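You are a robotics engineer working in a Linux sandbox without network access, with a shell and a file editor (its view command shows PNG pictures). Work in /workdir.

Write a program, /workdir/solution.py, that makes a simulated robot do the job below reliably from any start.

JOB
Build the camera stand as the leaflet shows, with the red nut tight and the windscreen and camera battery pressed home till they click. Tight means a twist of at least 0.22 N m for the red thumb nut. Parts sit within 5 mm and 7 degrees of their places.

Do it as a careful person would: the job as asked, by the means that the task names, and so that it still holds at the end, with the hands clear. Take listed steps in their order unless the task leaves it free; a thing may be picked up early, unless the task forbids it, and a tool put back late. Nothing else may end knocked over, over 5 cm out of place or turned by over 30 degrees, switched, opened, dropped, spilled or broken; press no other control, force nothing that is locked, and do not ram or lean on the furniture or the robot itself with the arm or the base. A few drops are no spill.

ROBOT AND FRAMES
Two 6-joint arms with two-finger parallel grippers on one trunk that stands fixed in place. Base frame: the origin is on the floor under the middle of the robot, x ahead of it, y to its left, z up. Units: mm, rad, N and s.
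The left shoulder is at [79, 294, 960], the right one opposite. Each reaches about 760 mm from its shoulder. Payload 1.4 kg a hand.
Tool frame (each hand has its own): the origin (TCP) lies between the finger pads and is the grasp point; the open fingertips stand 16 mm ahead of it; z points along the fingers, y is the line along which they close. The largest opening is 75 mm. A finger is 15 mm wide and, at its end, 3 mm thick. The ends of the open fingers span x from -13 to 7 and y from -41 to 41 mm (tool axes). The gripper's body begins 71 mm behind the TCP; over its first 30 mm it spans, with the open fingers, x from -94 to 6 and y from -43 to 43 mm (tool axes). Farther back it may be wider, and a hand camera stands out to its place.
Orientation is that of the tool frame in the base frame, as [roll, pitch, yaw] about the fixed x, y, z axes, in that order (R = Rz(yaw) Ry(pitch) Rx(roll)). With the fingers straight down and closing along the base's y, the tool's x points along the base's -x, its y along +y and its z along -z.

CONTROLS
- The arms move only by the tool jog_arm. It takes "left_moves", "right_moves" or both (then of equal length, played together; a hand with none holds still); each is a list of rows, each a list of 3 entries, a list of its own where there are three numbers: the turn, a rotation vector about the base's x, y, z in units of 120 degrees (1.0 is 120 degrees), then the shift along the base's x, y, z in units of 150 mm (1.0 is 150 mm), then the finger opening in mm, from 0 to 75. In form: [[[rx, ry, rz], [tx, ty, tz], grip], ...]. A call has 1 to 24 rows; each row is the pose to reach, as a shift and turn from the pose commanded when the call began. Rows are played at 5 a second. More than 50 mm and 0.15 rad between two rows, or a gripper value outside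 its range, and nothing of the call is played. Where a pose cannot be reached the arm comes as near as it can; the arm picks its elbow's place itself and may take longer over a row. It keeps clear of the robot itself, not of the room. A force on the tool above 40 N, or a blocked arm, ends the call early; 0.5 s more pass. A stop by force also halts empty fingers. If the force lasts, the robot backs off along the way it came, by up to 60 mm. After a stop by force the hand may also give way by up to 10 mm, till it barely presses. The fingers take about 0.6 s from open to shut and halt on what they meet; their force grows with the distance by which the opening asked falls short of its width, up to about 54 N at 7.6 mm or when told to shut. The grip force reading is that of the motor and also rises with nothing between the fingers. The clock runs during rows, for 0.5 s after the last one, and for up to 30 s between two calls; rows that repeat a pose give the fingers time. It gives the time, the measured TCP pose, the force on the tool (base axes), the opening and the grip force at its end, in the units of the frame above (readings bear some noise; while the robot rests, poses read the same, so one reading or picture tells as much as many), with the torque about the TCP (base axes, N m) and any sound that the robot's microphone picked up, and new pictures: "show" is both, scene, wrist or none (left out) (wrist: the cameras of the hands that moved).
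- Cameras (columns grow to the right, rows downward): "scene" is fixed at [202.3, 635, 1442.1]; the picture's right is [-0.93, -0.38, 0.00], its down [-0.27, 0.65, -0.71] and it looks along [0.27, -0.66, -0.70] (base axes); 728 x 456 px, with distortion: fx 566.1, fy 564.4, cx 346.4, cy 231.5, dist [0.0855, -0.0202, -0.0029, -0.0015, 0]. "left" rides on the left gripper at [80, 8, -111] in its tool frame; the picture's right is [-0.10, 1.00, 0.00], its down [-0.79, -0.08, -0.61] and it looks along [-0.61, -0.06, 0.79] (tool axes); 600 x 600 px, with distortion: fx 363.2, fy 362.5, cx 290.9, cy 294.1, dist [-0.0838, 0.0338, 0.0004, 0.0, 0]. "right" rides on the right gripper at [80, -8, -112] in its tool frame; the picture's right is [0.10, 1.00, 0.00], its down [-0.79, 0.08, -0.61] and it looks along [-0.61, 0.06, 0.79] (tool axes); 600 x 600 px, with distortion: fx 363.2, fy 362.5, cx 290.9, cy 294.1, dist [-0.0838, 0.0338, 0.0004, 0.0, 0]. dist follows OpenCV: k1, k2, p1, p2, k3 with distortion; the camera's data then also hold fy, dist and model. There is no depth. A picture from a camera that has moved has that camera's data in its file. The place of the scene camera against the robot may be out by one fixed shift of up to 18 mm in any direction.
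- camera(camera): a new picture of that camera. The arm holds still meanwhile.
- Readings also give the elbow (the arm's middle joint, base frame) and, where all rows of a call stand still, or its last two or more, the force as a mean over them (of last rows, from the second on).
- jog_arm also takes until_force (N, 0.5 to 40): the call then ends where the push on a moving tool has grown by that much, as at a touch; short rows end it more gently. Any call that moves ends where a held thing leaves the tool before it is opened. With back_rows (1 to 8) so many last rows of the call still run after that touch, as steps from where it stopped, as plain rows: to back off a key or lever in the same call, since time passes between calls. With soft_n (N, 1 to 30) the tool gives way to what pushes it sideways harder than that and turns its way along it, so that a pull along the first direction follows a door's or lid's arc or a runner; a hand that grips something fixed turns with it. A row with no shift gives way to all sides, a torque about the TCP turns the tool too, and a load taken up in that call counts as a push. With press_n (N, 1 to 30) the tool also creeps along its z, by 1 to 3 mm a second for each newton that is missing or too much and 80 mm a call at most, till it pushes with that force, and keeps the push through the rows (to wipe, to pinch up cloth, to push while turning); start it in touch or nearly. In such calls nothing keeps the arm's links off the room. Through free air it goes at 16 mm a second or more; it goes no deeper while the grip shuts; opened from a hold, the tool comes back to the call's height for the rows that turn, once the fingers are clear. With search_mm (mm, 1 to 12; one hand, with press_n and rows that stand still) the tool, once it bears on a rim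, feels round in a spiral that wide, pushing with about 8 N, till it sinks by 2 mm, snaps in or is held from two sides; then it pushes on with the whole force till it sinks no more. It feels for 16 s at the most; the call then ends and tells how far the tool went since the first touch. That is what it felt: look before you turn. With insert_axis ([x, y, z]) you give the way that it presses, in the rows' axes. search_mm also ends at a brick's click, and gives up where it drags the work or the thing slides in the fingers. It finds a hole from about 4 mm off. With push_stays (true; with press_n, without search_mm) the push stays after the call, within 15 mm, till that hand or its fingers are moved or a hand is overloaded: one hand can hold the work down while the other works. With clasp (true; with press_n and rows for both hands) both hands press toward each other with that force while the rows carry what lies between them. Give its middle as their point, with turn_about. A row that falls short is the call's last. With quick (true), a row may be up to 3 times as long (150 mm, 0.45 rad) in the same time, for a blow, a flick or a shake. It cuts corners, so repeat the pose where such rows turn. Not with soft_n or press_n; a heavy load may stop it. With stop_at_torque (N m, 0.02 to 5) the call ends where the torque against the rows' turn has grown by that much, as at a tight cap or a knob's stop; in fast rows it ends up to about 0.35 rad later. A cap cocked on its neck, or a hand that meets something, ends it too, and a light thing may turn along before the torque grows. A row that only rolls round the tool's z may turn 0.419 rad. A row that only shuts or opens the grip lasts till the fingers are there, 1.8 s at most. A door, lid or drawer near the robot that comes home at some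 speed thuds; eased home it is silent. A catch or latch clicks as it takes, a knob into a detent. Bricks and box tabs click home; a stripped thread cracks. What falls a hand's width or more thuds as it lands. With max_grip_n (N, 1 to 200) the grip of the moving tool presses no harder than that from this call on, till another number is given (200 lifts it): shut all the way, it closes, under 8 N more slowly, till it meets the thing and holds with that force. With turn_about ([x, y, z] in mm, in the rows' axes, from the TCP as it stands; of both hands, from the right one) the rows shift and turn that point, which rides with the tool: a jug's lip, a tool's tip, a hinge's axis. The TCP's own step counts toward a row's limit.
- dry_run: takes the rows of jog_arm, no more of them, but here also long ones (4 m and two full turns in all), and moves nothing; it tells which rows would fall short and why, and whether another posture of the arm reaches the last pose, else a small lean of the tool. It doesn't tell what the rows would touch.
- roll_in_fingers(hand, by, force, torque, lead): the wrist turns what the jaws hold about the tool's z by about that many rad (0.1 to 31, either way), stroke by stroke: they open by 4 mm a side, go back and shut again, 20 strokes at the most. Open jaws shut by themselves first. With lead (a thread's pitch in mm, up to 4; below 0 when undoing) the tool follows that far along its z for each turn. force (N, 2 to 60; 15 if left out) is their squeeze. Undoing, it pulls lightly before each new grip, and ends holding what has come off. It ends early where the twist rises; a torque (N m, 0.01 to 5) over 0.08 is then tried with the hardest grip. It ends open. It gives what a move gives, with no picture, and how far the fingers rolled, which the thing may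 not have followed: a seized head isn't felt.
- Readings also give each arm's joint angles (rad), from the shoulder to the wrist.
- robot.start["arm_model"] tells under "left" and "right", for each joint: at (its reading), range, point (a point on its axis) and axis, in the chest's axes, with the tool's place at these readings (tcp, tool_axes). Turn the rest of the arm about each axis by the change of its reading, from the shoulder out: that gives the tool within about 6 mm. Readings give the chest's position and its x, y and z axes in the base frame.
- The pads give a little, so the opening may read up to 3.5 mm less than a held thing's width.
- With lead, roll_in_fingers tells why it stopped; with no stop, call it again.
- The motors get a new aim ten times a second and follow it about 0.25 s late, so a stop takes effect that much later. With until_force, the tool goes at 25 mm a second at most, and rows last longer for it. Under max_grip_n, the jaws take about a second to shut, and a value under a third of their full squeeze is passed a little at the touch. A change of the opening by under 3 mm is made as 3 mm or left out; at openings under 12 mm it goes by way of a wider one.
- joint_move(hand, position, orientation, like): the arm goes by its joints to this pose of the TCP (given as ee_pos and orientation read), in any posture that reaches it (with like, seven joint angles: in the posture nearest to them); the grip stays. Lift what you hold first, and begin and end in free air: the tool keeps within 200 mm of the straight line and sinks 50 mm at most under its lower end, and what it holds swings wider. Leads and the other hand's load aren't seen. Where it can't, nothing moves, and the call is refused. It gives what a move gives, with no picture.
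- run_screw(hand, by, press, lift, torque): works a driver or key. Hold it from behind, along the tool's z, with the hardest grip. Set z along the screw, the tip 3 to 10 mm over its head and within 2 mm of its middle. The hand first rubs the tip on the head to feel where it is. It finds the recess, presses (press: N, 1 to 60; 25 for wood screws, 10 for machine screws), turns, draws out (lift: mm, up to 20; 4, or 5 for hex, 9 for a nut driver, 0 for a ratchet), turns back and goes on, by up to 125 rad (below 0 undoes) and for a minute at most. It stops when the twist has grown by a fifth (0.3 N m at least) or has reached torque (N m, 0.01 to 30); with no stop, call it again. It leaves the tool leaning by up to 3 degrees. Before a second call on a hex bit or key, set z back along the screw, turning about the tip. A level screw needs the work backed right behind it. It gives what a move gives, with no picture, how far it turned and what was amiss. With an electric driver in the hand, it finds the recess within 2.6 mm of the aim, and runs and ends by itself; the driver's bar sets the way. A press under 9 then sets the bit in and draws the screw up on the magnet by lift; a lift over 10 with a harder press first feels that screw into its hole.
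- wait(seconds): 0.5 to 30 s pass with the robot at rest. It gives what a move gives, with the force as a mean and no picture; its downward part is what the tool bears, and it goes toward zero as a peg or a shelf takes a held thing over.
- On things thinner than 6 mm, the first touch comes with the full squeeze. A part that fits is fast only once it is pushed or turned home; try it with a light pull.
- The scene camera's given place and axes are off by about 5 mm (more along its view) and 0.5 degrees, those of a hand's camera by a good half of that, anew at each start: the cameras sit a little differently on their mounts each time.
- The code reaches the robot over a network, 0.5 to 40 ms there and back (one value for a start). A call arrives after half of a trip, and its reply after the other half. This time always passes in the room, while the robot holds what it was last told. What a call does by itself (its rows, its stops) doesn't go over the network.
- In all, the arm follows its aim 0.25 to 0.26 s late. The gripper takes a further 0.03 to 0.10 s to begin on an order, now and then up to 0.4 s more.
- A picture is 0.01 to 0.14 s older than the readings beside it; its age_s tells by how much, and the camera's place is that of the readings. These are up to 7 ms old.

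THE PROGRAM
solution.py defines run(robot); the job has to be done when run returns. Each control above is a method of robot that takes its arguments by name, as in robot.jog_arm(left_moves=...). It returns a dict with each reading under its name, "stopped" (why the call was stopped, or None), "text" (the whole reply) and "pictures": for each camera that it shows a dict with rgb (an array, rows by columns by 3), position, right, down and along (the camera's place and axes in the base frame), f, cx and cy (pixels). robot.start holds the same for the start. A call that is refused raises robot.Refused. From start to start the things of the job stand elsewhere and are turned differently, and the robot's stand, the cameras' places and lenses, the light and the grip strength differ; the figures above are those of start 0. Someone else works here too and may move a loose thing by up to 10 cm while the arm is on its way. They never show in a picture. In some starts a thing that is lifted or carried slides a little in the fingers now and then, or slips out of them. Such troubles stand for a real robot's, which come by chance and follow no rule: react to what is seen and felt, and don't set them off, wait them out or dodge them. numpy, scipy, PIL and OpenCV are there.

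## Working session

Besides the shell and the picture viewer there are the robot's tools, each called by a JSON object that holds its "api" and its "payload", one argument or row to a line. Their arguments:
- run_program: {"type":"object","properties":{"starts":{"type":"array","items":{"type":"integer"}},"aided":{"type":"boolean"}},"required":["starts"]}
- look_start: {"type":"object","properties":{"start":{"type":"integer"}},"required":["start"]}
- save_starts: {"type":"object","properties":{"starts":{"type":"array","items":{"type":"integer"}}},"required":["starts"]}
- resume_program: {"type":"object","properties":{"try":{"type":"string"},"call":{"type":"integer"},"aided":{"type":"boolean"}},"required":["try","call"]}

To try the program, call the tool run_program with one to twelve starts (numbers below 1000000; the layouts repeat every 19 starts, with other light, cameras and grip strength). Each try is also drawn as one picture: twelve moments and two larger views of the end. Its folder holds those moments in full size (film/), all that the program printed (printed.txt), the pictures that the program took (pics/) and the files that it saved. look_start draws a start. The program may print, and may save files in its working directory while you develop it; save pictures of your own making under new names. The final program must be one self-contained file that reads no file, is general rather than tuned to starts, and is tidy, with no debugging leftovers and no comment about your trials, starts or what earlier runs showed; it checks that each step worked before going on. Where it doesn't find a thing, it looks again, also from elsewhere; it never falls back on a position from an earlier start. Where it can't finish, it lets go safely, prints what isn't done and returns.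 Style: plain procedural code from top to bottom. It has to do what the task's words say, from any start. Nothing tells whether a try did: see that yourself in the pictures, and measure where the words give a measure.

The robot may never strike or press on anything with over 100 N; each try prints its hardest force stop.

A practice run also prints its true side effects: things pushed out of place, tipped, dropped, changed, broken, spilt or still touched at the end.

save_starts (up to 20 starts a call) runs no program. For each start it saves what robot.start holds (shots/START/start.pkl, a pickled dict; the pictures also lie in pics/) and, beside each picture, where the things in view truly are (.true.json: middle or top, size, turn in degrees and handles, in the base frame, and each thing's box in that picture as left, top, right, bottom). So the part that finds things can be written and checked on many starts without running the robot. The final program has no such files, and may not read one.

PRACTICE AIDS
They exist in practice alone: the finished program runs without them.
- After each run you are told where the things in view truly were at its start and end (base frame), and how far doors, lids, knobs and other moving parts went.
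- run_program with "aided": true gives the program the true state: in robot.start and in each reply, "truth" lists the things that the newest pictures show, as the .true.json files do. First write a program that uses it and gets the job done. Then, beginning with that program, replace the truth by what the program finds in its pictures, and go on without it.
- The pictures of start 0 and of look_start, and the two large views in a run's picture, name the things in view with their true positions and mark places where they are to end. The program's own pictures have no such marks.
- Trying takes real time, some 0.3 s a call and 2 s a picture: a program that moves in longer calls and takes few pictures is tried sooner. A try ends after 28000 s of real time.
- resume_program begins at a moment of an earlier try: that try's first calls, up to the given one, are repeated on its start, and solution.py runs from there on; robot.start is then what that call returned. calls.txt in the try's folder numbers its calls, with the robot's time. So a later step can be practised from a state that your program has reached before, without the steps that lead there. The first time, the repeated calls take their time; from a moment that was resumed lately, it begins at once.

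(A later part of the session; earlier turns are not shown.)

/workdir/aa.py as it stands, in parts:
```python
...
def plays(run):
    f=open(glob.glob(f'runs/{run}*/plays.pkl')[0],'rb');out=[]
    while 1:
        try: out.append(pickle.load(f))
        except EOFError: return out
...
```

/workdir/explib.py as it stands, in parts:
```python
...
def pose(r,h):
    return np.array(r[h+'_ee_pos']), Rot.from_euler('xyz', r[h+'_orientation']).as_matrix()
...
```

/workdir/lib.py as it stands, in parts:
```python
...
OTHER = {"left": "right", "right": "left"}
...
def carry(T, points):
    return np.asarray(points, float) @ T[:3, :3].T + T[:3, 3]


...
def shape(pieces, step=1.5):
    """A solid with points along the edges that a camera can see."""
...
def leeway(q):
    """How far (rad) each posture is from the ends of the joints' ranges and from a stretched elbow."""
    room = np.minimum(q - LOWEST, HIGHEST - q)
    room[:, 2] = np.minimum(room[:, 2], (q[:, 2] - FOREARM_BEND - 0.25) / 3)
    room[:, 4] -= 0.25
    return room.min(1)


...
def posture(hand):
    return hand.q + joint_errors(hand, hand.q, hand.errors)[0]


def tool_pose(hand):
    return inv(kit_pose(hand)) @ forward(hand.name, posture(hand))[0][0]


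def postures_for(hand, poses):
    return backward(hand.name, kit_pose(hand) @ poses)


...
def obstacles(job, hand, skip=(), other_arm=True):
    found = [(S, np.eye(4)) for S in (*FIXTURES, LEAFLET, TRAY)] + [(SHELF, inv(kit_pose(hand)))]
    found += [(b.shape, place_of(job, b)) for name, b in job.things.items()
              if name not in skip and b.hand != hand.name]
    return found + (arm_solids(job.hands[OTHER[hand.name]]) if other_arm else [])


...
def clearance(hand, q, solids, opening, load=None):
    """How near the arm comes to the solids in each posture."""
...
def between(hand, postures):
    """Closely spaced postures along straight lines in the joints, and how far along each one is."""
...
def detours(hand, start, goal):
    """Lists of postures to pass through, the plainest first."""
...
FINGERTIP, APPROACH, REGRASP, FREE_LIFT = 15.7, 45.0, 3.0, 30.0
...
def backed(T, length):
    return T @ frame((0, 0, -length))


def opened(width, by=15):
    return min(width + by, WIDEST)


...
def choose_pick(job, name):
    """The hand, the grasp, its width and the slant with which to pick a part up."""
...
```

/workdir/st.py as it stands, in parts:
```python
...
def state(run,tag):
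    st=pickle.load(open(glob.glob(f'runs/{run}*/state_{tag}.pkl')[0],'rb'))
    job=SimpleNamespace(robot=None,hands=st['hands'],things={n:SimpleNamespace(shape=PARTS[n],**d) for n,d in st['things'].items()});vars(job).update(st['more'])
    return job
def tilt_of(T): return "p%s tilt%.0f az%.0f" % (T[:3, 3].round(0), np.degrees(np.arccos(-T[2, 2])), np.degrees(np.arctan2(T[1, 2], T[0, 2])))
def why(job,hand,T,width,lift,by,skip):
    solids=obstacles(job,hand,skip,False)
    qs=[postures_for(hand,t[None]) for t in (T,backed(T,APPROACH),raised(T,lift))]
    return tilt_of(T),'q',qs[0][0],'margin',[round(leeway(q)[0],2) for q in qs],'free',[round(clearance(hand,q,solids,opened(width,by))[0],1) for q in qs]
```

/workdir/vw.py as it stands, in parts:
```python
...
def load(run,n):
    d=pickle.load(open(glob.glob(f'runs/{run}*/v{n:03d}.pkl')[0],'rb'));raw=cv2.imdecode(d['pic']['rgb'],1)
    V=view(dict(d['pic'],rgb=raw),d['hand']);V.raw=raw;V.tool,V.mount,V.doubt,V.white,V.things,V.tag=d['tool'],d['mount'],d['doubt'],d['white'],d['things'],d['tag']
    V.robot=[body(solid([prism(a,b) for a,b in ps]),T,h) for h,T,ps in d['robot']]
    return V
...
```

```bash
cd /workdir; cat src/k_fitting.py src/z_run.py; cat drop.py; cat mk.py
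```

```text
# ---------------------------------------------------------------- putting the parts in

def watch(job, hand, name):
    """Sets the free hand's camera to see the seat from aside, if it can; gives the hands that see it."""
    S, watcher, tool = PARTS[name], job.hands[OTHER[hand.name]], tool_pose(hand)
    entry = raised(seat_of(job, name), S.depth)
    sight = unit((tool @ hand.mount)[:3, 3] - entry[:3, 3])
    keep_off = [(grown(part_of_arm, 22), pose)
                for T in (tool, raised(tool, -S.depth - 20), backed(raised(tool, -S.depth - 20), APPROACH))
                for part_of_arm, pose in arm_solids(hand, postures_for(hand, T)[0], WIDEST)]
    try:
        travel(job, watcher, viewpoint(
            job, watcher, carry(entry, np.vstack([ring(8, 6, 3), ring(8, 6, 15)])), (190, 230, 280),
            lambda back: 2.5 * np.abs(back @ sight) + 2 * np.abs(back[:, 2] - 0.42), (name,), keep_off), WIDEST)
    except Trouble:
        park(job, watcher)
        return [hand]
    return [hand, watcher]


def with_base(name, spread):
    return ({PARTS[name].base: SEATED} if PARTS[name].base in PARTS else {}) | {name: spread}


def misfit(job, hands, name, height):
    """Sees how the held part stands to its seat; gives the tool pose that has it so far above, and the step to that."""
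    b, S, hand = job.things[name], PARTS[name], hands[0]
    views, bodies = observe(job, hands, with_base(name, IN_HAND))
    if not bodies[name].good:
        raise Trouble(f"the {name} does not show in the {hand.name} hand")
    pose = place_of(job, b)
    goal = raised(nearest_turn(S, seat_of(job, name), pose), height)
    return goal @ inv(b.pose), apart(pose, goal)


def line_up(job, hands, name):
    """Brings the held part just over its seat's mouth; gives the tool pose in which it would be home."""
    hand, b, height = hands[0], job.things[name], PARTS[name].depth + 5
    for tolerance in (0.7, 0.9, 1.2, np.inf):
        pose, step = misfit(job, hands, name, height)
        if max(np.linalg.norm(step[:2]), abs(step[2]) / 4, size(step)[1] / 2) < tolerance:
            return raised(pose, -height)
        home_in(job, hand, pose, b.pose[:3, 3])


def shake(job, hand, tip, radius):
    """Circles and twists a little about the commanded pose, so that a part pressed on a rim slips in."""
    lever, aim = frame(tip), hand.aim
    play(job, hand, [shove(aim @ lever, np.sin(t) * np.r_[radius * np.cos(7 * t), radius * np.sin(7 * t), 0, 0, 0,
                                                        0.05 * np.sin(5 * t)]) @ inv(lever)
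                     for t in np.linspace(0, np.pi, 24)])


def clicked(job):
    return "snap" in job.heard or "click" in job.heard


def ease_off(job, hand):
    play(job, hand, steps_to(hand.aim, apart(hand.aim, hand.read), 4, 0.03))


def sink(job, hand, home):
    """Lowers the held part into its seat, shaking it on the rim and leaning on it inside; gives the height left."""
    S, tip = PARTS[hand.load], job.things[hand.load].pose[:3, 3]

    def height():
        return carry(tool_pose(hand), tip)[2] - carry(home, tip)[2]

    start, slack, top = tool_pose(hand), apart(hand.read, hand.aim), height()
    now, force, shakes, job.heard = top, 0, [2, 3.5], ""
    snaps_in = S.clicks and not S.give
    for _ in range(30):
        outside = now > S.rim - 1.5
        goal = max(now - (4 if force else 11), S.rim - (1 if force else 4) if outside else S.slack - 2)
        aim = leaning(hand, shove(reading_at(hand, raised(start, goal - top)), slack), tip, force)
        play(job, hand, steps_to(hand.aim, apart(hand.aim, aim), 2, 0.02) + [aim] * 2)
        before, now = now, height()
        if clicked(job) or now < S.slack + 1.5 + force / 3 and not snaps_in:
            break
        if before - now > 2:
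            continue
        if now < S.rim - 2 or not force:
            force += 2
        elif shakes:
            shake(job, hand, tip, shakes.pop(0))
            now = height()
        else:
            break
        if force > S.push or hand.force[2] > 30:
            break
    if force:
        ease_off(job, hand)
    return now


def is_seated(job, name):
    S = PARTS[name]
    return not differ(S, job.things[name].pose, seat_of(job, name), *((5, 9) if name in job.fast else S.play))


def height_in_seat(job, name):
    """How far a part that stands in its seat is from home; inf if it is held, stands askew or lies elsewhere."""
    b, seat = job.things[name], seat_of(job, name)
    step = apart(seat, nearest_turn(b.shape, b.pose, seat))
    inside = np.linalg.norm(step[:2]) < 5 and -8 < step[2] < b.shape.rim - 2 and size(step)[1] < 9
    return step[2] if inside and b.hand is None else np.inf


def inspect(job, hands, name):
    """Sees where a part that was let go has come to rest, if need be from elsewhere."""
    if not observe(job, hands, with_base(name, SETTLING))[1][name].good:
        hunt(job, name)


def put_in(job, name):
    """Brings the held part into its seat and lets it go."""
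    b, S = job.things[name], PARTS[name]
    hand = job.hands[b.hand]
    park(job, job.hands[OTHER[hand.name]])
    travel(job, hand, raised(seat_of(job, name), S.depth + 20) @ inv(b.pose))
    hands = watch(job, hand, name)
    for _ in range(3):
        home = line_up(job, hands, name)
        if sink(job, hand, home) < S.rim - 4:
            break
        glide(job, hand, raised(home, S.depth + 14), 4)
    else:
        raise Trouble(f"the {name} does not enter its seat")
    if clicked(job):
        job.fast.add(name)
    step = misfit(job, hands, name, 0)[1]
    if name not in job.fast and (-step[2] > S.rim - 2 or size(step)[1] > 13):
        raise Trouble(f"the {name} slid in the fingers instead of entering its seat")
    let_go(job, hand)
    inspect(job, hands, name)


def press_home(job, name):
    """Presses on a part's top with the shut fingertips, harder and harder, till it clicks."""
    b, S, tip = job.things[name], PARTS[name], np.array([5.6, 0, FINGERTIP])
    top = frame(carry(b.pose, S.corners[:, 2].max() * Z))
    tools = np.array([top @ spin(Z, heading) @ spin(Y, 180 - tilt) @ frame(-tip)
                      for heading in range(-90, 91, 10) for tilt in range(10, 61, 5)])
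    costs = {side: tool_costs(hand, tools, np.zeros(len(tools)), 25, obstacles(job, hand, (name,), False), 0)
             + np.linalg.norm(twists(hand, postures_for(hand, tools), tip)[:, 3:], axis=1) / 40
             for side, hand in job.hands.items()}
    hand = job.hands[min(HANDS, key=lambda side: costs[side].min())]
    if costs[hand.name].min() == np.inf:
        raise Trouble(f"the {name} cannot be pressed home")
    pose = tools[costs[hand.name].argmin()]
    park(job, job.hands[OTHER[hand.name]])
    travel(job, hand, raised(pose, 20), 0)
    observe(job, [hand], with_base(name, SETTLING))
    pose = frame(carry(b.pose, S.corners[:, 2].max() * Z)) @ inv(top) @ pose
    home_in(job, hand, raised(pose, 3), tip)
    spot, base, job.heard = carry(reading_at(hand, pose), tip), hand.aim, ""
    for force in range(2, 36 if S.clicks else 10, 3):
        miss = spot - carry(hand.read, tip)
        base = frame(miss * [0.5, 0.5, 0]) @ raised(base, carry(hand.read, tip)[2] - 2 - carry(base, tip)[2])
        aim = leaning(hand, base, tip, force)
        stopped = play(job, hand, steps_to(hand.aim, apart(hand.aim, aim), 2, 0.03) + [aim] * 3, may_stop=True)
        if clicked(job) or stopped or hand.force[2] > 33:
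            break
    if clicked(job) or hand.force[2] > 28:
        job.fast.add(name)
    ease_off(job, hand)
    glide(job, hand, raised(tool_pose(hand), 25), 6)
    inspect(job, [hand], name)


TIGHT, NUT_PITCH = 0.38, 1.0
NUT_GRIP, NUT_TIP, NUT_OPENING = 16.0, np.array([0, 0, FINGERTIP - 6]), 43.0


def round_nut(centre, tilt, headings):
    return np.array([frame(centre) @ spin(Z, heading) @ spin(Y, 180 - tilt) @ frame(-NUT_TIP) for heading in headings])


def widest_stroke(job):
    """The hand, its tilt and the headings, clockwise, that let it turn the nut farthest in one stroke."""
    centre, headings, best = carry(seat_of(job, "nut"), NUT_GRIP * Z), np.arange(120, -121, -6), (0,)
    for hand, tilt in product(job.hands.values(), (35, 40, 45, 50, 55)):
        tools = round_nut(centre, tilt, headings)
        free = tool_costs(hand, tools, np.full(len(tools), 33.0), 7, obstacles(job, hand, ("nut",), False), 10) < np.inf
        for stretch in np.split(np.arange(len(free)), np.flatnonzero(~free)):
            stretch = stretch[free[stretch]]
            stretch = stretch[max(0, len(stretch) - 19) // 2:][:19]
            if len(stretch) - abs(tilt - 44) / 10 > best[0]:
                best = len(stretch) - abs(tilt - 44) / 10, hand, tilt, headings[stretch]
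    if best[0] < 5:
        raise Trouble("no hand has room to turn the nut")
    return best[1:]


def twist_on(hand):
    return (hand.torque - np.cross(hand.read[:3, :3] @ NUT_TIP / 1000, hand.force))[2]


def screw_down(job):
    """Turns the nut stroke by stroke, at last in small steps, till it takes well over the twist that is asked."""
    b, spread = job.things["nut"], (0.5, 0.5, 2, 1, 1, 8)
    hand, tilt, headings = widest_stroke(job)
    park(job, job.hands[OTHER[hand.name]])
    travel(job, hand, backed(round_nut(carry(b.pose, NUT_GRIP * Z), tilt, headings)[0], 30), NUT_OPENING)
    observe(job, [hand], {"nut": spread, "post": SEATED})
    glide(job, hand, round_nut(carry(b.pose, NUT_GRIP * Z), tilt, headings)[0], 5)
    idle, near, twist = [0.15], False, 0
    for stroke in range(int(3600 / np.ptp(headings))):
        poses = [reading_at(hand, T) for T in round_nut(carry(b.pose, NUT_GRIP * Z), tilt, headings)]
        hand.grip = 0
        if near:
            set_grip(job, hand, 0, max_grip_n=200)
            for pose in poses[1:]:
                play(job, hand, [pose] * 3)
                twist = twist_on(hand) - np.median(idle)
                if twist > TIGHT:
                    break
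        else:
            near = play(job, hand, [hand.aim, *poses[1:], poses[-1]], may_stop=True, max_grip_n=25, stop_at_torque=0.15)
            idle.append(twist_on(hand))
            near = near or idle[-1] > np.median(idle) + 0.12
        held = 28 < hand.width < 36
        if near:
            play(job, hand, [hand.read])
        if twist > TIGHT or not held:
            break
        hand.grip, k = NUT_OPENING, np.argmin([size(apart(hand.read, T))[1] for T in poses])
        play(job, hand, [hand.aim, *poses[k::-1], poses[0]], max_grip_n=200)
        b.pose = raised(b.pose, NUT_PITCH * (headings[k] - headings[0]) / 360)
        if stroke % 5 == 4:
            observe(job, [hand], {"nut": spread, "post": SEATED, "arm": SETTLING})
    hand.held_width = 34
    back_off(job, hand)
    observe(job, [hand], {"nut": spread, "post": SEATED, "arm": SETTLING})
    if not (held and twist > TIGHT):
        raise Trouble("the nut does not come tight")
    job.fast.add("nut")


def bring_home(job, name):
    """Picks a part up, changes the grasp till it suits the seat, and puts the part in."""
    b = job.things[name]
    for _ in range(6):
        if b.hand is None:
            pick_up(job, name)
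        (cost,), (turned,) = seating_costs(job, name, present_grasp(job, name))[b.hand]
        if cost < np.inf:
            b.pose = b.pose @ inv(turned)
            return put_in(job, name)
        regrasp(job, name)
    raise Trouble(f"the {name} does not come to lie well in a hand")


# ---------------------------------------------------------------- the job

ATTEMPTS = 7


def survey(job):
    """Finds the cameras' places on the hands, the kit and all the parts."""
    for hand in job.hands.values():
        hand.kit = frame((450, 50, 745))
        fit_mount(hand, view(job.robot.start["pictures"][hand.name], hand.name))
    job.things["unknown"] = body(solid([*LOW_THINGS.pieces, box(30, 190, 50, 300, 0, 192)]), np.eye(4))
    views = []
    park(job, job.hands["right"])
    for name, spots in (("left", ((-110, 150), (50, 280))), ("right", ((-120, -130), (0, -320), (130, -100)))):
        views.append(find_kit(job, name))
        hand = job.hands[name]
        if name == "left":
            job.hands["right"].kit = hand.kit
        for spot in spots:
            travel(job, hand, viewpoint(job, hand, square(30, 30, 75, spot), (270, 320, 370), from_above))
            views.append(look(job, hand))
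        park(job, hand)
    del job.things["unknown"]
    for name in ("post", "microphone", "diffuser", "nut", "arm", "windscreen", "battery", "lamp", "camera"):
        found = search(job, name, views, holder_poses(PARTS[name]))
        if found:
            adopt(job, name, found)
        else:
            attempt(job, hunt, name, views)
    return views


def attempt(job, step, *arguments):
    """Does a step and tells whether it went through."""
    try:
        step(job, *arguments)
        return True
    except (Trouble, job.robot.Refused) as trouble:
        print(f"{step.__name__}: {trouble}")
        return False


def get_clear(job, hand):
    """Takes a hand out of what it was doing: a loaded one rises, an empty one opens and draws back."""
    ease_off(job, hand)
    if hand.load:
        glide(job, hand, raised(tool_pose(hand), PARTS[hand.load].depth + 15), 5)
    elif clearance(hand, posture(hand)[None], obstacles(job, hand), hand.width)[0] < 12 or hand.grip == 0:
        hand.held_width = hand.width
        back_off(job, hand)


def put_aside(job, hand):
    """Lays the held part down on a free spot: on one of its sides if the hand can do that, else as it hangs."""
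    name, b = hand.load, job.things[hand.load]
    S, hanging = b.shape, frame(R=place_of(job, b)[:3, :3])
    hanging = frame(-carry(hanging, S.middle) * [1, 1, 0] - carry(hanging, S.corners)[:, 2].min() * Z) @ hanging
    tools = np.array([raised(frame(spot), height) @ turned @ rest @ T @ inv(b.pose)
                      for height in (3, 10, 25) for rest, turns in [*[(rest, S.turns) for rest in S.rests], (hanging, [np.eye(4)])]
                      for spot in free_spots(job, name, 6) for turned in about_z(12) for T in turns]).reshape(-1, 4, 4)
    costs = tool_costs(hand, tools, np.full(len(tools), hand.held_width), 30, None, 10)
    for k in np.flatnonzero(costs < np.inf):
        if tool_costs(hand, tools[k:k + 1], np.array([hand.held_width]), 30, obstacles(job, hand, (), False), 10) < np.inf:
            park(job, job.hands[OTHER[hand.name]])
            travel(job, hand, raised(tools[k], 30))
            glide(job, hand, raised(tools[k], -2), 4)
            return let_go(job, hand)
    raise Trouble(f"there is no place to lay the {name} down")


def recover(job, name, tries):
    """Frees the hands after trouble and finds out anew where the part is."""
    for hand in sorted(job.hands.values(), key=lambda hand: hand.load is not None):
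        hand.shunned.append(tool_pose(hand))
        attempt(job, get_clear, hand)
    for hand in job.hands.values():
        if hand.load and (not attempt(job, check_hold, hand) or tries % 2 == 0 and PARTS[name].firm):
            put_aside(job, hand)
    if not any(hand.load for hand in job.hands.values()):
        hunt(job, name)


def mount(job, name, tries):
    """Does what is left to do for one part and checks the outcome."""
    S = PARTS[name]
    if tries:
        recover(job, name, tries)
    elif name not in job.things:
        hunt(job, name)
    if height_in_seat(job, name) == np.inf or tries % 3 == 2 and name != "nut" and not is_seated(job, name):
        job.fast.discard(name)
        bring_home(job, name)
    height = height_in_seat(job, name)
    if height < np.inf and name == "nut":
        screw_down(job)
    elif height < np.inf and (name not in job.fast if S.clicks else height > S.play[0] - 1):
        press_home(job, name)
    if not is_seated(job, name) or S.clicks and name not in job.fast:
        raise Trouble(f"the {name} does not sit in its place")
    job.done.add(name)
    for hand in job.hands.values():
        hand.shunned = []


def build(job):
    for name in PARTS:
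        if name not in job.done and not any(attempt(job, mount, name, tries) for tries in range(ATTEMPTS)):
            raise Trouble(f"giving up on the {name}")


def run(robot):
    job = SimpleNamespace(robot=robot, hands={name: new_hand(name, robot.start) for name in HANDS},
                          things={}, lost={}, fast=set(), done=set(), heard="")
    if attempt(job, survey):
        attempt(job, build)
    for hand in job.hands.values():
        if len(job.done) < len(PARTS):
            attempt(job, get_clear, hand)
        if hand.load:
            attempt(job, put_aside, hand)
    for hand in job.hands.values():
        attempt(job, park, hand)
    left = [name for name in PARTS if name not in job.done]
    print("Not done: " + ", ".join(left) if left else "The camera stand is built.")

# practice test of the recovery: the fingers are opened on purpose while some parts are carried
_play2 = play
DROP = SimpleNamespace(names=None, rng=None)
def play(job, hand, poses, *a, **k):
    if DROP.names is None:
        DROP.rng = np.random.default_rng(int(abs(job.robot.start["left_ee_pos"][0] * 1000 + job.robot.start["right_ee_pos"][1] * 77 + job.robot.start["pictures"]["left"]["rgb"].sum()) % 1e9))
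        DROP.names = set(DROP.rng.choice(list(PARTS), 3, replace=False, p=np.array([1, 2, 2, 1, 2, 1, 1, 1, 1]) / 12)); say("TEST DROPS", DROP.names)
    if hand.load in DROP.names and len(poses) > 7 and sys._getframe(1).f_code.co_name == "travel":
        DROP.names.discard(hand.load); n = int(DROP.rng.integers(1, max(2, len(poses) * 2 // 3)))
        _play2(job, hand, poses[:n], *a, **k)
        name = hand.load; say("TEST DROP", name, carry(place_of(job, job.things[name]), PARTS[name].middle))
        hand.grip = min(75, hand.width + 30); _play2(job, hand, [poses[n - 1]] * 4); hand.grip = 0
        return _play2(job, hand, [poses[n - 1]] * 4, *a, **k) or _play2(job, hand, poses[n:], *a, **k)
    return _play2(job, hand, poses, *a, **k)
"""python mk.py [stop=NAME] [from=RUN:NAME] [add=file]  -> solution.py (practice build) and lib.py"""
import sys,glob,base64,pickle
o=dict(a.split('=') for a in sys.argv[1:])
src=''.join(open(f).read() for f in sorted(glob.glob('src/*.py')));open('lib.py','w').write(src)
if 'final' in o: open('solution.py','w').write(src);sys.exit()
s=src+open('dev.py').read()
if 'stop' in o: s+=f'STOP_AFTER={o["stop"]!r}\n'
if 'from' in o:
    run,name=o['from'].split(':');f=glob.glob(f'runs/{run}*/state_{name}.pkl')[0];d=open(f,'rb').read()
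    s+=f'STATE={base64.b64encode(d)!r}\nFROM={name!r}\n';print('resume',f.split('/')[1],'call',pickle.loads(d)['calls'])
if 'add' in o: s+=open(o['add']).read()
open('solution.py','w').write(s);compile(s,'solution.py','exec')
```

```bash
cd /workdir; cat dev.py; cat lg st.py k7.py ed.py vw.py om.py; ls runs | tail -15
```

```text
# ======== practice only ========
import pickle, time, traceback, os, base64, sys
np.set_printoptions(precision=1, suppress=True, linewidth=220)
LOGF = open("log.txt", "w", buffering=1)
DEV = SimpleNamespace(calls=0, time=0, job=None, n=0, depth=0, views=[], last=None)
def say(*a): print(f"[{DEV.calls} {DEV.time:.0f}s]" + " " * DEV.depth, *a, file=LOGF)
def short(s): return "(%.1f %.1f %.1f|%.1f %.1f %.1f)" % (*s[:3], *np.degrees(s[3:6]))
class Spy:
    def __init__(s, robot): s.r = robot; s.start = robot.start; s.Refused = robot.Refused
    def __getattr__(s, k):
        f = getattr(s.r, k)
        def g(**kw):
            r = f(**kw); DEV.calls += 1; DEV.time = r.get("time", DEV.time); DEV.last = r
            if k != "camera":
                extra = [l for l in r["text"].split("\n") if not l.startswith(("left_", "right_", "chest", "time", "left joints", "right joints"))]
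                opts = {a: b for a, b in kw.items() if not a.endswith("_moves")}
                h = "left" if "left_moves" in kw or kw.get("hand") == "left" else "right"
                if extra or r["stopped"]:
                    say("   >", k, h, opts, "F", r.get(h + "_wrist_force"), "T", r.get(h + "_wrist_torque"), "w", r.get(h + "_width"), r.get(h + "_gripper_force"), "|", extra)
            return r
        return g
def traced(name, tell):
    f = globals()[name]
    def g(*a, **k):
        say(name, tell(*a, **k)); DEV.depth += 0
        try: return f(*a, **k)
        finally: DEV.depth -= 1
    globals()[name] = g
def tilt_of(T): return "p%s tilt%.0f az%.0f" % (T[:3, 3], np.degrees(np.arccos(-T[2, 2])), np.degrees(np.arctan2(T[1, 2], T[0, 2])))
traced("take", lambda job, hand, name, grasp, width, slant=np.eye(4): f"{name} {hand.name} w{width} slant{np.degrees(rotvec(slant)).round()}{slant[2, 3]:.0f} {tilt_of(place_of(job, job.things[name]) @ grasp)} grasp {grasp[:3, 3]} {grasp[:3, 2]}")
traced("put_in", lambda job, name: f"{name} {tilt_of(seat_of(job, name) @ inv(job.things[name].pose))}")
traced("set_down", lambda job, hand, pose: f"{pose[:3, 3]}")
traced("hand_over", lambda job, giver, grasp, width, meeting: f"{tilt_of(meeting @ inv(job.things[giver.load].pose))}")
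traced("let_go", lambda job, hand: f"F {hand.force} slack {short(apart(hand.read, hand.aim))}")
_play = play
PLAYS = open("plays.pkl", "wb")
def play(job, hand, poses, *a, **k):
    try: return _play(job, hand, poses, *a, **k)
    finally:
        pickle.dump(dict(call=DEV.calls, hand=hand.name, aim=hand.aim, last=poses[-1], read=hand.read, force=hand.force, torque=hand.torque, load=hand.load, width=hand.width,
                         joints=DEV.last.get(hand.name + "_joint angles"), still=len(poses) > 1 and np.allclose(poses[-1], poses[-2])), PLAYS); PLAYS.flush()
_view = view
def view(picture, hand):
    V = _view(picture, hand); V.raw = picture["rgb"]; V.pic = {k: v for k, v in picture.items() if k != "rgb"}
    return V
def draw(V, items, centre, half, px=260):
    c = pixels(V, np.array(centre, float)); hw = half * 363 / np.linalg.norm(lens_pose(V)[:3, 3] - centre); sc = px / (2 * hw)
    up = pixels(V, np.array(centre, float) + Z) - c; a = np.degrees(np.arctan2(up[0], -up[1]))
    A = cv2.getRotationMatrix2D((float(c[0]), float(c[1])), a, sc); A[:, 2] += px / 2 - c
    im = cv2.warpAffine((255 * (V.raw[:, :, ::-1] / 255.) ** 0.7).astype(np.uint8), A, (px, px), flags=cv2.INTER_CUBIC)
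    for S, T in items:
        i = edges_in_sight(V, S, T, [(o.shape, body_pose(V, o), 1) for o in V.robot])[::2]
        for u in pixels(V, carry(T, S.P[i])) @ A[:, :2].T + A[:, 2]: cv2.circle(im, (int(u[0] * 8), int(u[1] * 8)), 4, (255, 0, 255), -1, cv2.LINE_AA, 3)
    return im
def keep_view(V, job, tag):
    DEV.n += 1
    things = {n: (b.hand, b.pose, place_of(job, b)) for n, b in job.things.items() if n in PARTS}
    pickle.dump(dict(pic=dict(V.pic, rgb=cv2.imencode(".png", V.raw)[1]), hand=V.hand, tool=V.tool, mount=V.mount, doubt=V.doubt, things=things, white=V.white, tag=tag,
                     robot=[(o.hand, o.pose, [(p["low"], p["high"]) for p in o.shape.pieces]) for o in V.robot]), open("v%03d.pkl" % DEV.n, "wb"))
_observe = observe
def observe(job, hands, spreads):
    before = [tool_pose(h) for h in hands]
    views, bodies = _observe(job, hands, spreads)
    ims = []
    for V in views:
        keep_view(V, job, list(spreads))
        poses = [(b.shape, next(W.tool for W in views if W.hand == b.hand) @ b.pose if b.hand else b.pose) for b in bodies.values()][::-1]
        S, T = poses[0]
        ims.append(draw(V, poses, carry(T, S.middle) if len(views) == 1 else (T[:3, 3] * 2 + carry(T, S.middle)) / 3, min(S.radius + 15, 60)))
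    cv2.imwrite("o%03d.jpg" % DEV.n, np.hstack(ims))
    say(f"o{DEV.n:03d}", " ".join(f"{V.hand[0]} kit{V.share:.2f} {short(apart(T, V.tool))}" for V, T in zip(views, before)), " ".join(f"{n} {b.share:.2f}/{b.seen} {short(b.went)}" for n, b in bodies.items()))
    return views, bodies
_misfit = misfit
def misfit(job, hands, name, height):
    pose, step = _misfit(job, hands, name, height); say("misfit", height, short(step), "F", hands[0].force); return pose, step
_home_in = home_in
def home_in(job, hand, pose, tip, **k):
    c = DEV.calls; _home_in(job, hand, pose, tip, **k); say("home_in", DEV.calls - c, short(apart(tool_pose(hand) @ frame(tip), pose @ frame(tip))))
_sink = sink
def sink(job, hand, home):
    c = DEV.calls; r = _sink(job, hand, home); say("sink", DEV.calls - c, "reached %.1f" % r, short(apart(home, tool_pose(hand))), "F", hand.force); return r
_leaning = leaning
def leaning(hand, pose, tip, force):
    if force: say("  lean", force, "tip", carry(tool_pose(hand), tip), "F", hand.force)
    return _leaning(hand, pose, tip, force)
_twist_on = twist_on
def twist_on(hand):
    t = _twist_on(hand); say("  twist %.2f w %.1f" % (t, hand.width)); return t
traced("press_home", lambda job, name: name)
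traced("hunt", lambda job, name, views=(): name)
traced("put_aside", lambda job, hand: hand.load)
_adopt = adopt
def adopt(job, name, found):
    _adopt(job, name, found); b = found[0]; say("  adopt", name, carry(b.pose, b.shape.middle), "up", b.pose[2, :3], "%.2f %.2f %d" % (b.share, b.match, b.seen), [round(float(b.score)) for b in found[:3]])
_look_at = look_at
def look_at(job, points, *a):
    V = _look_at(job, points, *a); keep_view(V, job, "look_at"); say("  look_at v%03d" % DEV.n, V.hand, points.mean(0), "kit %.2f" % V.share); return V
def attempt(job, step, *arguments):
    try:
        step(job, *arguments); return True
    except (Trouble, job.robot.Refused) as trouble:
        say("TROUBLE", *[f"{f.name}:{f.lineno}" for f in traceback.extract_tb(sys.exc_info()[2]) if f.name != "g"][1:], repr(trouble)); print(f"[{DEV.calls}] {trouble}"[:110]); return False
_hollow_match = hollow_match; DEV.hollow = []
def hollow_match(V, S, pose):
    h = _hollow_match(V, S, pose); DEV.hollow.append(round(float(h), 1)); return h
_make_sure = make_sure
def make_sure(job, name):
    b = job.things[name]; r = [round(float(s)) for s, _ in b.rivals]; T = b.pose; c = DEV.calls; _make_sure(job, name); say("make_sure", name, r, DEV.hollow, "calls", DEV.calls - c, "changed", differ(b.shape, T, b.pose, 6, 25))
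traced("shake", lambda job, hand, tip, radius: f"{radius} slack {short(apart(hand.read, hand.aim))} F {hand.force}")
def snapshot(job, tag):
    state = dict(hands=job.hands, things={n: {k: v for k, v in vars(b).items() if k != "shape"} for n, b in job.things.items() if n in PARTS}, calls=DEV.calls, n=DEV.n,
                 more={k: v for k, v in vars(job).items() if k not in ("robot", "hands", "things", "views")})
    pickle.dump(state, open(f"state_{tag}.pkl", "wb")); say("STATE", tag, DEV.calls)
_mount = mount
def mount(job, name, tries):
    snapshot(job, name + (str(tries) if tries else "")); _mount(job, name, tries + RESUMED.pop(name, 0))
    say("DONE", name, "offset %.1f mm %.1f deg" % offset(PARTS[name], job.things[name].pose, seat_of(job, name)))
    if name == STOP_AFTER: raise SystemExit
RESUMED = {}
_survey = survey
def survey(job):
    DEV.job = job
    if STATE is None:
        views = _survey(job)
        for V in views: keep_view(V, job, "survey")
        say("survey", " ".join("%.2f" % V.share for V in views), "missing", [n for n in PARTS if n not in job.things])
        return views
    st = pickle.loads(base64.b64decode(STATE))
    job.hands = st["hands"]; job.things = {n: SimpleNamespace(shape=PARTS[n], **d) for n, d in st["things"].items()}; vars(job).update(st["more"]); DEV.calls = st["calls"]; DEV.n = st["n"]
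    if FROM[-1].isdigit(): RESUMED[FROM[:-1]] = int(FROM[-1])
_run = run
def run(robot):
    t = time.time()
    try: _run(Spy(robot)); snapshot(DEV.job, 'end')
    except SystemExit: snapshot(DEV.job, 'end')
    except Exception:
        say(*[f"{f.name}:{f.lineno}" for f in traceback.extract_tb(sys.exc_info()[2])], repr(sys.exc_info()[1])); print(repr(sys.exc_info()[1]))
        if DEV.job: snapshot(DEV.job, "end")
    say("END real %.0f s" % (time.time() - t))
STATE, FROM, STOP_AFTER = None, None, None
#!/bin/bash
# lg RUN [pattern] : short log
for d in /workdir/runs/$1*/; do echo "== $(basename $d)"; grep -E "${2:-TROUBLE|DONE|END|hunt|hand_over|set_down|put_aside|shake|press_home|Error|heard}" $d/log.txt | cut -c1-${W:-170}; done
from lib import *
import lib,pickle,glob,sys,time
np.set_printoptions(precision=2,suppress=True,linewidth=200)
def state(run,tag):
    st=pickle.load(open(glob.glob(f'runs/{run}*/state_{tag}.pkl')[0],'rb'))
    job=SimpleNamespace(robot=None,hands=st['hands'],things={n:SimpleNamespace(shape=PARTS[n],**d) for n,d in st['things'].items()});vars(job).update(st['more'])
    return job
def tilt_of(T): return "p%s tilt%.0f az%.0f" % (T[:3, 3].round(0), np.degrees(np.arccos(-T[2, 2])), np.degrees(np.arctan2(T[1, 2], T[0, 2])))
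def why(job,hand,T,width,lift,by,skip):
    solids=obstacles(job,hand,skip,False)
    qs=[postures_for(hand,t[None]) for t in (T,backed(T,APPROACH),raised(T,lift))]
    return tilt_of(T),'q',qs[0][0],'margin',[round(leeway(q)[0],2) for q in qs],'free',[round(clearance(hand,q,solids,opened(width,by))[0],1) for q in qs]
"""python k7.py RUN PART v1 v2 ... : search on saved views"""
from vw import *
import time
def find(run,name,ns,show=True):
    views=[load(run,n) for n in ns];job=SimpleNamespace(hands={},things={n:body(PARTS[n],t[2]) for n,t in views[0].things.items() if n!=name})
    t=time.time();f=search(job,name,views,holder_poses(PARTS[name]))
    print(run,name,ns,'%.0fs'%(time.time()-t),*['\n     %s up %s %.2f/%.2f/%d area %d patch %d borne %d score %d'%(carry(b.pose,b.shape.middle).round(1),b.pose[2,:3].round(2),b.share,b.match,b.seen,b.area,b.patch,b.borne,b.score) for b in f[:2]])
    return views,f
if __name__=='__main__':
  if len(sys.argv)>1: find(sys.argv[1],sys.argv[2],[int(a) for a in sys.argv[3:]])
  else:
    for s,name,nss in ((100,'diffuser',[[27],[27,28]]),(101,'diffuser',[[19],[19,20]]),(103,'diffuser',[[24],[24,25]]),(102,'microphone',[[40],[44],[49],[51],[56],[58]]),(104,'microphone',[[41],[41,42],[43],[49,50],[54,55]]),(106,'microphone',[[35],[36],[41,42]]),(107,'microphone',[[33],[34],[38,39],[43],[44],[46,47]])):
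        for ns in nss: find(f'030_start{s}',name,ns)
def sub(f,*pairs):
    f='/workdir/'+f;s=open(f).read()
    for a,b in zip(pairs[::2],pairs[1::2]):
        assert s.count(a)==1,(f,a,s.count(a));s=s.replace(a,b)
    open(f,'w').write(s)
def cut(f,a,b,new):
    f='/workdir/'+f;s=open(f).read();i=s.index(a);j=s.index(b,i) if b else len(s);open(f,'w').write(s[:i]+new+s[j:])
from lib import *
import pickle,glob,sys
np.set_printoptions(precision=2,suppress=True,linewidth=200)
def load(run,n):
    d=pickle.load(open(glob.glob(f'runs/{run}*/v{n:03d}.pkl')[0],'rb'));raw=cv2.imdecode(d['pic']['rgb'],1)
    V=view(dict(d['pic'],rgb=raw),d['hand']);V.raw=raw;V.tool,V.mount,V.doubt,V.white,V.things,V.tag=d['tool'],d['mount'],d['doubt'],d['white'],d['things'],d['tag']
    V.robot=[body(solid([prism(a,b) for a,b in ps]),T,h) for h,T,ps in d['robot']]
    return V
def crop(V,centre,half,px=340,items=(),gamma=.7):
    centre=np.array(centre,float);c=pixels(V,centre);hw=half*363/np.linalg.norm(lens_pose(V)[:3,3]-centre);sc=px/(2*hw)
    up=pixels(V,centre+Z)-c;A=cv2.getRotationMatrix2D((float(c[0]),float(c[1])),np.degrees(np.arctan2(up[0],-up[1])),sc);A[:,2]+=px/2-c
    im=cv2.warpAffine((255*(V.raw[:,:,::-1]/255.)**gamma).astype(np.uint8),A,(px,px),flags=cv2.INTER_CUBIC)
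    for S,T in items:
        i=edges_in_sight(V,S,T,[(o.shape,body_pose(V,o),1) for o in V.robot])[::2]
        for u in pixels(V,carry(T,S.P[i]))@A[:,:2].T+A[:,2]: cv2.circle(im,(int(u[0]*8),int(u[1]*8)),4,(255,0,255),-1,cv2.LINE_AA,3)
    return im
def sheet(ims,c=3):
    c=min(c,len(ims));ims=list(ims)
    while len(ims)%c: ims.append(0*ims[0])
    cv2.imwrite('tmp/m.png',np.vstack([np.hstack(ims[i:i+c]) for i in range(0,len(ims),c)]))
if __name__=='__main__':
    sheet([cv2.resize(load(sys.argv[1],int(n)).raw[::-1,::-1,::-1],(400,400),interpolation=cv2.INTER_AREA) for n in sys.argv[2:]])
import sys,glob,cv2,numpy as np
run=glob.glob(f'runs/{sys.argv[1]}*')[0];ims=[]
for n in sys.argv[2:]:
    im=cv2.imread(f'{run}/o{int(n):03d}.jpg');cv2.putText(im,n,(3,14),0,0.5,(0,255,255),1);ims+=np.hsplit(im,im.shape[1]//im.shape[0])
c=min(4,len(ims))
while len(ims)%c: ims.append(0*ims[0])
cv2.imwrite('tmp/m.png',np.vstack([np.hstack(ims[i:i+c]) for i in range(0,len(ims),c)]))
030_start104
030_start105
030_start106
030_start107
031_start100
032_start101
032_start102
032_start103
032_start104
032_start106
032_start107
032_start108
032_start109
032_start110
032_start111
```

```bash
cd /workdir; cat > tmp/w.py <<'E'
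import pickle,glob,numpy as np,collections
def rows(f):
    with open(f,'rb') as h:
        while True:
            try: yield pickle.load(h)
            except EOFError: return
for d in sorted(glob.glob('runs/029*')+glob.glob('runs/03[02]*')):
    R=list(rows(d+'/plays.pkl'))
    w=[round(r['width'],1) for r in R if r['load']=='diffuser']
    out=[]
    for x in w:
        if not out or abs(out[-1]-x)>0.25: out.append(x)
    e=[round(r['width'],1) for r in R if r['load'] is None and r['width']<2.5]
    print(d[5:],out,'| empty',(min(e),max(e)) if e else None)
E
python tmp/w.py; grep -n -A25 "TEST DROP diffuser" runs/032_start110/log.txt | cut -c1-220 | head -60
```

```text
029_start23 [2.0] | empty (0.0, 2.0)
029_start24 [54.2] | empty (0.0, 0.0)
029_start26 [54.2] | empty (0.0, 0.0)
029_start28 [54.4] | empty (0.0, 0.0)
029_start30 [54.4] | empty (0.0, 0.0)
029_start31 [1.9] | empty (0.0, 1.9)
029_start32 [54.0] | empty (0.0, 0.0)
029_start33 [54.0] | empty (0.0, 0.0)
029_start34 [2.0] | empty (0.0, 2.0)
029_start35 [54.3] | empty (0.0, 0.0)
029_start36 [54.2] | empty (0.0, 0.0)
029_start37 [54.4] | empty (0.0, 0.0)
030_start100 [54.4, 75.1] | empty (0.0, 0.0)
030_start101 [54.1, 75.0] | empty (0.0, 0.0)
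030_start102 [54.2, 74.9, 53.8, 2.0] | empty (0.0, 2.0)
030_start103 [54.5, 75.0] | empty (0.0, 0.0)
030_start104 [54.5] | empty (0.0, 0.0)
030_start105 [54.5] | empty (0.0, 0.5)
030_start106 [2.2] | empty (0.0, 2.2)
030_start107 [2.0] | empty (0.0, 2.0)
032_start101 [54.2, 75.0] | empty (0.0, 0.0)
032_start102 [54.2, 74.9, 53.8, 2.0] | empty (0.0, 2.0)
032_start103 [54.5, 75.0, 53.9, 54.5] | empty (0.0, 0.0)
032_start104 [54.5] | empty (0.0, 0.0)
032_start106 [2.2] | empty (0.0, 2.2)
032_start107 [2.0] | empty (0.0, 2.0)
032_start108 [54.1, 54.4] | empty (0.0, 0.0)
032_start109 [53.8, 74.8, 50.0, 2.0] | empty (0.0, 2.0)
032_start110 [1.9, 31.9, 0.0] | empty (1.9, 1.9)
032_start111 [54.1, 75.0] | empty (0.0, 0.0)
40:[65 168s] TEST DROP diffuser [  63.4 -178.2  114.1]
41-[71 178s] o024 r kit0.85 (-0.4 1.1 0.4|0.2 -0.0 0.1) l kit0.81 (-0.6 -0.5 0.6|0.0 -0.1 -0.1) lamp 0.91/646 (-0.3 -0.0 -0.0|-0.0 0.1 -0.0) diffuser 0.55/227 (-0.3 -0.1 -0.4|0.2 0.9 -0.1)
42-[71 178s] TROUBLE mount:2369 mount:2219 bring_home:2123 put_in:1997 line_up:1914 misfit:2328 misfit:1904 Trouble('the diffuser does not show in the right hand')
43-[71 178s] STATE diffuser1 71
44-[75 184s] o025 r kit0.92 (0.0 0.2 0.4|0.1 -0.0 0.0) diffuser 0.17/75 (-0.0 -0.1 0.1|-0.2 -0.3 -0.2)
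45-[76 184s] o026 r kit0.92 (-0.0 0.0 0.1|0.0 0.0 0.0) diffuser 0.62/32 (0.5 -0.2 0.2|-0.4 3.0 -0.7)
46-[76 184s] TROUBLE mount:2369 mount:2219 bring_home:2124 regrasp:1872 Trouble('no regrasp leads the diffuser to its place')
47-[76 184s] STATE diffuser2 76
48-[78 216s] TROUBLE get_clear:2174 glide:862 reading_at:856 Trouble("a pose is out of the right arm's reach")
49-[79 216s] o027 r kit0.92 (0.3 -0.4 -0.2|-0.0 0.0 -0.0) diffuser 0.74/23 (0.0 -0.0 -0.1|-0.1 -0.1 0.1)
50-[80 216s] o028 r kit0.92 (0.2 -0.3 -0.1|-0.0 -0.0 -0.0) diffuser 0.62/32 (0.1 -0.0 -0.4|-0.2 -0.4 0.2)
51-[80 216s] TROUBLE mount:2369 mount:2219 bring_home:2124 regrasp:1872 Trouble('no regrasp leads the diffuser to its place')
52-[80 216s] STATE diffuser3 80
53-[82 248s] TROUBLE get_clear:2174 glide:862 reading_at:856 Trouble("a pose is out of the right arm's reach")
54-[83 248s] o029 r kit0.97 (0.1 -0.1 0.0|-0.0 -0.0 -0.0) diffuser 0.62/32 (0.0 -0.0 -0.0|-0.1 0.2 0.0)
55-[83 248s] TROUBLE mount:2369 mount:2219 bring_home:2124 regrasp:1872 Trouble('no regrasp leads the diffuser to its place')
56-[83 248s] STATE diffuser4 83
57-[85 280s] TROUBLE get_clear:2174 glide:862 reading_at:856 Trouble("a pose is out of the right arm's reach")
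58-[86 280s] o030 r kit0.92 (0.5 -0.6 -0.2|-0.0 -0.0 -0.1) diffuser 0.62/32 (0.1 0.0 -0.1|-0.0 -0.1 0.1)
59-[86 280s] TROUBLE mount:2369 mount:2219 bring_home:2124 regrasp:1872 Trouble('no regrasp leads the diffuser to its place')
60-[86 280s] STATE diffuser5 86
61-[88 311s] TROUBLE get_clear:2174 glide:862 reading_at:856 Trouble("a pose is out of the right arm's reach")
62-[89 311s] o031 r kit0.91 (0.3 -0.4 -0.2|-0.0 -0.0 -0.0) diffuser 0.59/34 (0.0 0.0 -0.1|-0.0 -0.1 0.1)
63-[89 311s] hand_over p[-68.5 -40.1 160. ] tilt60 az121
64-[93 328s] o032 r kit0.85 (-1.4 0.9 -1.2|-0.3 -0.2 0.4) diffuser 0.74/34 (0.1 0.0 -0.1|0.1 -0.1 -0.1)
65-[93 328s] take diffuser left w55.0 slant[0. 0. 0.]0 p[-86.1 -27.5 153.4] tilt67 az-15 grasp [11.   0.   0.7] [-0.9  0.   0.5]
```

```bash
cd /workdir; grep -n -A22 "TEST DROP camera" runs/032_start103/log.txt | cut -c1-200; cat > tmp/q.py <<'E'
import sys;sys.path.insert(0,'.')
from st import *
job=state('032_start103','end')
b=job.things['camera'];print(carry(b.pose,b.shape.middle),b.pose[2,:3])
hand,grasp,width,slant=choose_pick(job,'camera')
T=b.pose@grasp@slant
print(hand.name,why(job,hand,T,width,30,15,('camera',)))
goal=postures_for(hand,backed(T,APPROACH))[0];start=posture(hand);print('start',start,'goal',goal,tilt_of(tool_pose(hand)),'other',tilt_of(tool_pose(job.hands[OTHER[hand.name]])))
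sol=obstacles(job,hand)
for wide in (opened(width),75):
  print(wide,[round(clearance(hand,goal[None],[s],wide)[0],1) for s in sol])
res=[]
for through in detours(hand,start,goal):
    if through and leeway(np.array(through)).min()<0: continue
    q,along=between(hand,[start,*through,goal]);free=clearance(hand,q,sol,75)
    needed=np.minimum(20,np.minimum(free[0]-1+0.2*along,free[-1]-1+0.2*(along[-1]-along)))
    k=(free-needed).argmin();res.append(((free-needed)[k],along[k],along[-1],free[k],free[-1]))
print(len(res),np.array(sorted(res,reverse=True)[:5]))
E
python tmp/q.py
```

```text
285:[439 1072s] TEST DROP camera [   2.2 -102.   182.8]
286-[441 1075s] TROUBLE mount:2369 mount:2219 bring_home:2123 put_in:1994 travel:951 play:2407 play:2291 play:829 Trouble('the camera slipped out of the left hand')
287-[441 1075s] STATE camera1 441
288-[445 1080s] hunt camera
289-[448 1086s]   look_at v119 left [   2. -102.   50.] kit 0.92
290-[448 1086s]   adopt camera [  -5.4 -147.    21.5] up [0.1 1.  0.1] 0.92 0.79 376 [458, 368, 368]
291-[450 1093s]   look_at v120 left [  -5.6 -151.4   23.2] kit 0.90
292-[450 1093s]   adopt camera [  -6.  -146.2   20.3] up [0. 1. 0.] 0.86 0.84 743 [865, 672, 653]
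293-[450 1093s] make_sure camera [865, 672, 653] [-1.0, 1.0] calls 0 changed False
294-[450 1093s] take camera left w40.0 slant[0. 0. 0.]0 p[  -6.  -163.8   22.8] tilt31 az-89 grasp [ 0.   2.3 46.6] [ 0.  -0.9  0.5]
295-[450 1093s] TROUBLE mount:2369 mount:2219 bring_home:2119 pick_up:1809 take:1741 travel:943 Trouble('no free way for the left arm')
296-[450 1093s] STATE camera2 450
297-[452 1100s] hunt camera
298-[454 1103s]   look_at v121 left [  -6.  -146.2   20.3] kit 0.88
299-[454 1103s]   adopt camera [  -5.8 -146.9   21.1] up [0. 1. 0.] 0.89 0.77 378 [417]
300-[456 1108s]   look_at v122 left [  -6.  -151.4   22.8] kit 0.85
301-[456 1108s]   adopt camera [  -6.1 -146.2   20.3] up [0. 1. 0.] 0.91 0.85 662 [836]
302-[456 1108s] make_sure camera [836] [-1.0, 1.0] calls 0 changed False
303-[456 1108s] take camera left w40.0 slant[0. 0. 0.]0 p[  -6.2 -163.8   22.9] tilt31 az-89 grasp [ 0.   2.3 46.6] [ 0.  -0.9  0.5]
304-[456 1108s] TROUBLE mount:2369 mount:2219 bring_home:2119 pick_up:1809 take:1741 travel:943 Trouble('no free way for the left arm')
305-[456 1108s] STATE camera3 456
306-[458 1116s] hunt camera
307-[460 1122s]   look_at v123 left [  -6.1 -146.2   20.3] kit 0.88
[  -6.07 -146.16   20.33] [0.01 1.   0.01]
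left ('p[  -6. -164.   23.] tilt31 az-89', 'q', array([ 0.55,  1.05,  1.13,  0.67,  1.12, -0.95]), 'margin', [np.float64(0.21), np.float64(0.23), np.float64(0.2)], 'free', [np.float64(8.6), np.float64(9.0), np.float64(19.0)])
start [-0.41  0.1   1.59  1.44  1.58 -0.4 ] goal [ 0.51  0.94  1.17  0.75  1.11 -0.99] p[-210.  268.  266.] tilt1 az21 other p[-208. -570.  265.] tilt1 az-22
55.0 [np.float64(30.0), np.float64(30.0), np.float64(30.0), np.float64(30.0), np.float64(30.0), np.float64(30.0), np.float64(30.0), np.float64(30.0), np.float64(30.0), np.float64(30.0), np.float64(30.0), np.float64(30.0), np.float64(22.9), np.float64(30.0), np.float64(9.0), np.float64(12.8), np.float64(30.0), np.float64(28.9), np.float64(30.0), np.float64(29.7), np.float64(7.7), np.float64(30.0), np.float64(30.0)]
75 [np.float64(30.0), np.float64(30.0), np.float64(30.0), np.float64(30.0), np.float64(30.0), np.float64(30.0), np.float64(30.0), np.float64(24.2), np.float64(30.0), np.float64(30.0), np.float64(30.0), np.float64(30.0), np.float64(22.9), np.float64(30.0), np.float64(9.0), np.float64(12.7), np.float64(30.0), np.float64(28.9), np.float64(30.0), np.float64(29.7), np.float64(17.7), np.float64(30.0), np.float64(30.0)]
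126 [[ -29.02  965.15 1029.12   -9.02    8.96]
 [ -29.07 1187.18 1251.21   -9.07    8.96]
 [ -29.29  892.19  960.38   -9.29    8.96]
 [ -29.43  569.14  623.42  -10.62    8.96]
 [ -29.73  899.96  952.54  -11.26    8.96]]
```

```bash
cd /workdir; grep -A12 "TEST DROP post" runs/032_start104/log.txt | cut -c1-160;  grep -A9 "TEST DROP diffuser" runs/032_start111/log.txt | cut -c1-160; grep -A14 "TEST DROP post" runs/032_start107/log.txt | cut -c1-160; grep -B3 -h "out of the .* arm's reach" runs/032_start10[67]/log.txt | cut -c1-200 | head -20
```

```text
[253 692s] TEST DROP post [ 99.6  60.3 229.3]
[254 694s]    > jog_arm left {} F [0.8, -0.9, -3.0] T [0.06, 0.12, -0.06] w 49.6 0.0 | ['heard: thud']
[255 696s] TROUBLE mount:2369 mount:2219 bring_home:2123 put_in:1994 travel:951 play:2407 play:2291 play:829 Trouble('the post slipped out of the left hand')
[255 696s] STATE post1 255
[259 700s] hunt post
[261 706s]   look_at v078 left [101.6  60.2  50. ] kit 0.82
[263 714s]   look_at v079 left [130. 130.  50.] kit 0.84
[265 722s]   look_at v080 left [ 130. -100.   50.] kit 0.83
[267 730s]   look_at v081 left [-110.    0.   50.] kit 0.89
[269 738s]   look_at v082 left [ 40. 300.  50.] kit 0.83
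[271 744s]   look_at v083 left [-110.  200.   50.] kit 0.92
[274 758s]   look_at v084 right [-120. -200.   50.] kit 0.91
[276 767s]   look_at v085 right [  40. -300.   50.] kit 0.85
[76 184s] TEST DROP diffuser [  55.3 -149.   149. ]
[77 186s]    > jog_arm right {} F [0.1, -0.2, -0.6] T [-0.03, 0.01, 0.04] w 75.0 0.1 | ['heard: thud']
[78 190s] TROUBLE mount:2369 mount:2219 bring_home:2124 regrasp:1868 hand_over:1832 travel:951 play:2407 play:2291 play:829 Trouble('the diffuser slipped out of
[78 190s] STATE diffuser1 78
[82 195s] hunt diffuser
[84 199s]   look_at v025 right [  55.2 -148.6   50. ] kit 0.89
[86 207s]   look_at v026 right [ 130. -100.   50.] kit 0.84
[88 219s]   look_at v027 right [  40. -300.   50.] kit 0.82
[90 232s]   look_at v028 right [-120. -200.   50.] kit 0.90
[92 252s]   look_at v029 right [ 170. -330.   50.] kit 0.89
[197 488s] TEST DROP post [ 68.2   8.8 296.9]
[198 490s]    > jog_arm left {} F [-2.1, 2.1, -0.9] T [0.01, 0.1, -0.07] w 49.6 0.1 | ['heard: thud']
[199 491s] TROUBLE mount:2369 mount:2219 bring_home:2123 put_in:1994 travel:951 play:2407 play:2291 play:829 Trouble('the post slipped out of the left hand')
[199 491s] STATE post1 199
[204 497s] TROUBLE get_clear:2177 back_off:1769 glide:862 reading_at:856 Trouble("a pose is out of the right arm's reach")
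[204 497s] hunt post
[206 499s]   look_at v063 left [ 62.3   0.  101. ] kit 0.75
[206 499s]   adopt post [ 33.8 -93.   28.7] up [-1.  -0.1 -0.3] 0.81 0.15 437 [261]
[209 509s]   look_at v064 right [ 31.7 -99.   27.2] kit 0.94
[209 509s]   adopt post [ 32.3 -92.9  29.9] up [-1.  -0.1 -0.3] 0.89 0.06 907 [559]
[209 509s] make_sure post [559] [-1.0, 1.0] calls 0 changed False
[209 509s] run:2387 run:2242 attempt:2353 build:2234 <genexpr>:2234 attempt:2353 mount:2369 mount:2219 bring_home:2119 pick_up:1806 choose_pick:1666 with_regras
[209 509s] STATE end 209
[209 509s] END real 858 s
[419 995s] TEST DROP battery [ -10.4 -336.7   42.1]
[421 999s] TROUBLE mount:2369 mount:2219 bring_home:2123 put_in:1994 travel:951 play:2407 play:2291 play:829 Trouble('the battery slipped out of the right hand')
[421 999s] STATE battery2 421
[424 1001s] TROUBLE get_clear:2177 back_off:1769 glide:862 reading_at:856 Trouble("a pose is out of the right arm's reach")
--
[198 490s]    > jog_arm left {} F [-2.1, 2.1, -0.9] T [0.01, 0.1, -0.07] w 49.6 0.1 | ['heard: thud']
[199 491s] TROUBLE mount:2369 mount:2219 bring_home:2123 put_in:1994 travel:951 play:2407 play:2291 play:829 Trouble('the post slipped out of the left hand')
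[199 491s] STATE post1 199
[204 497s] TROUBLE get_clear:2177 back_off:1769 glide:862 reading_at:856 Trouble("a pose is out of the right arm's reach")
```

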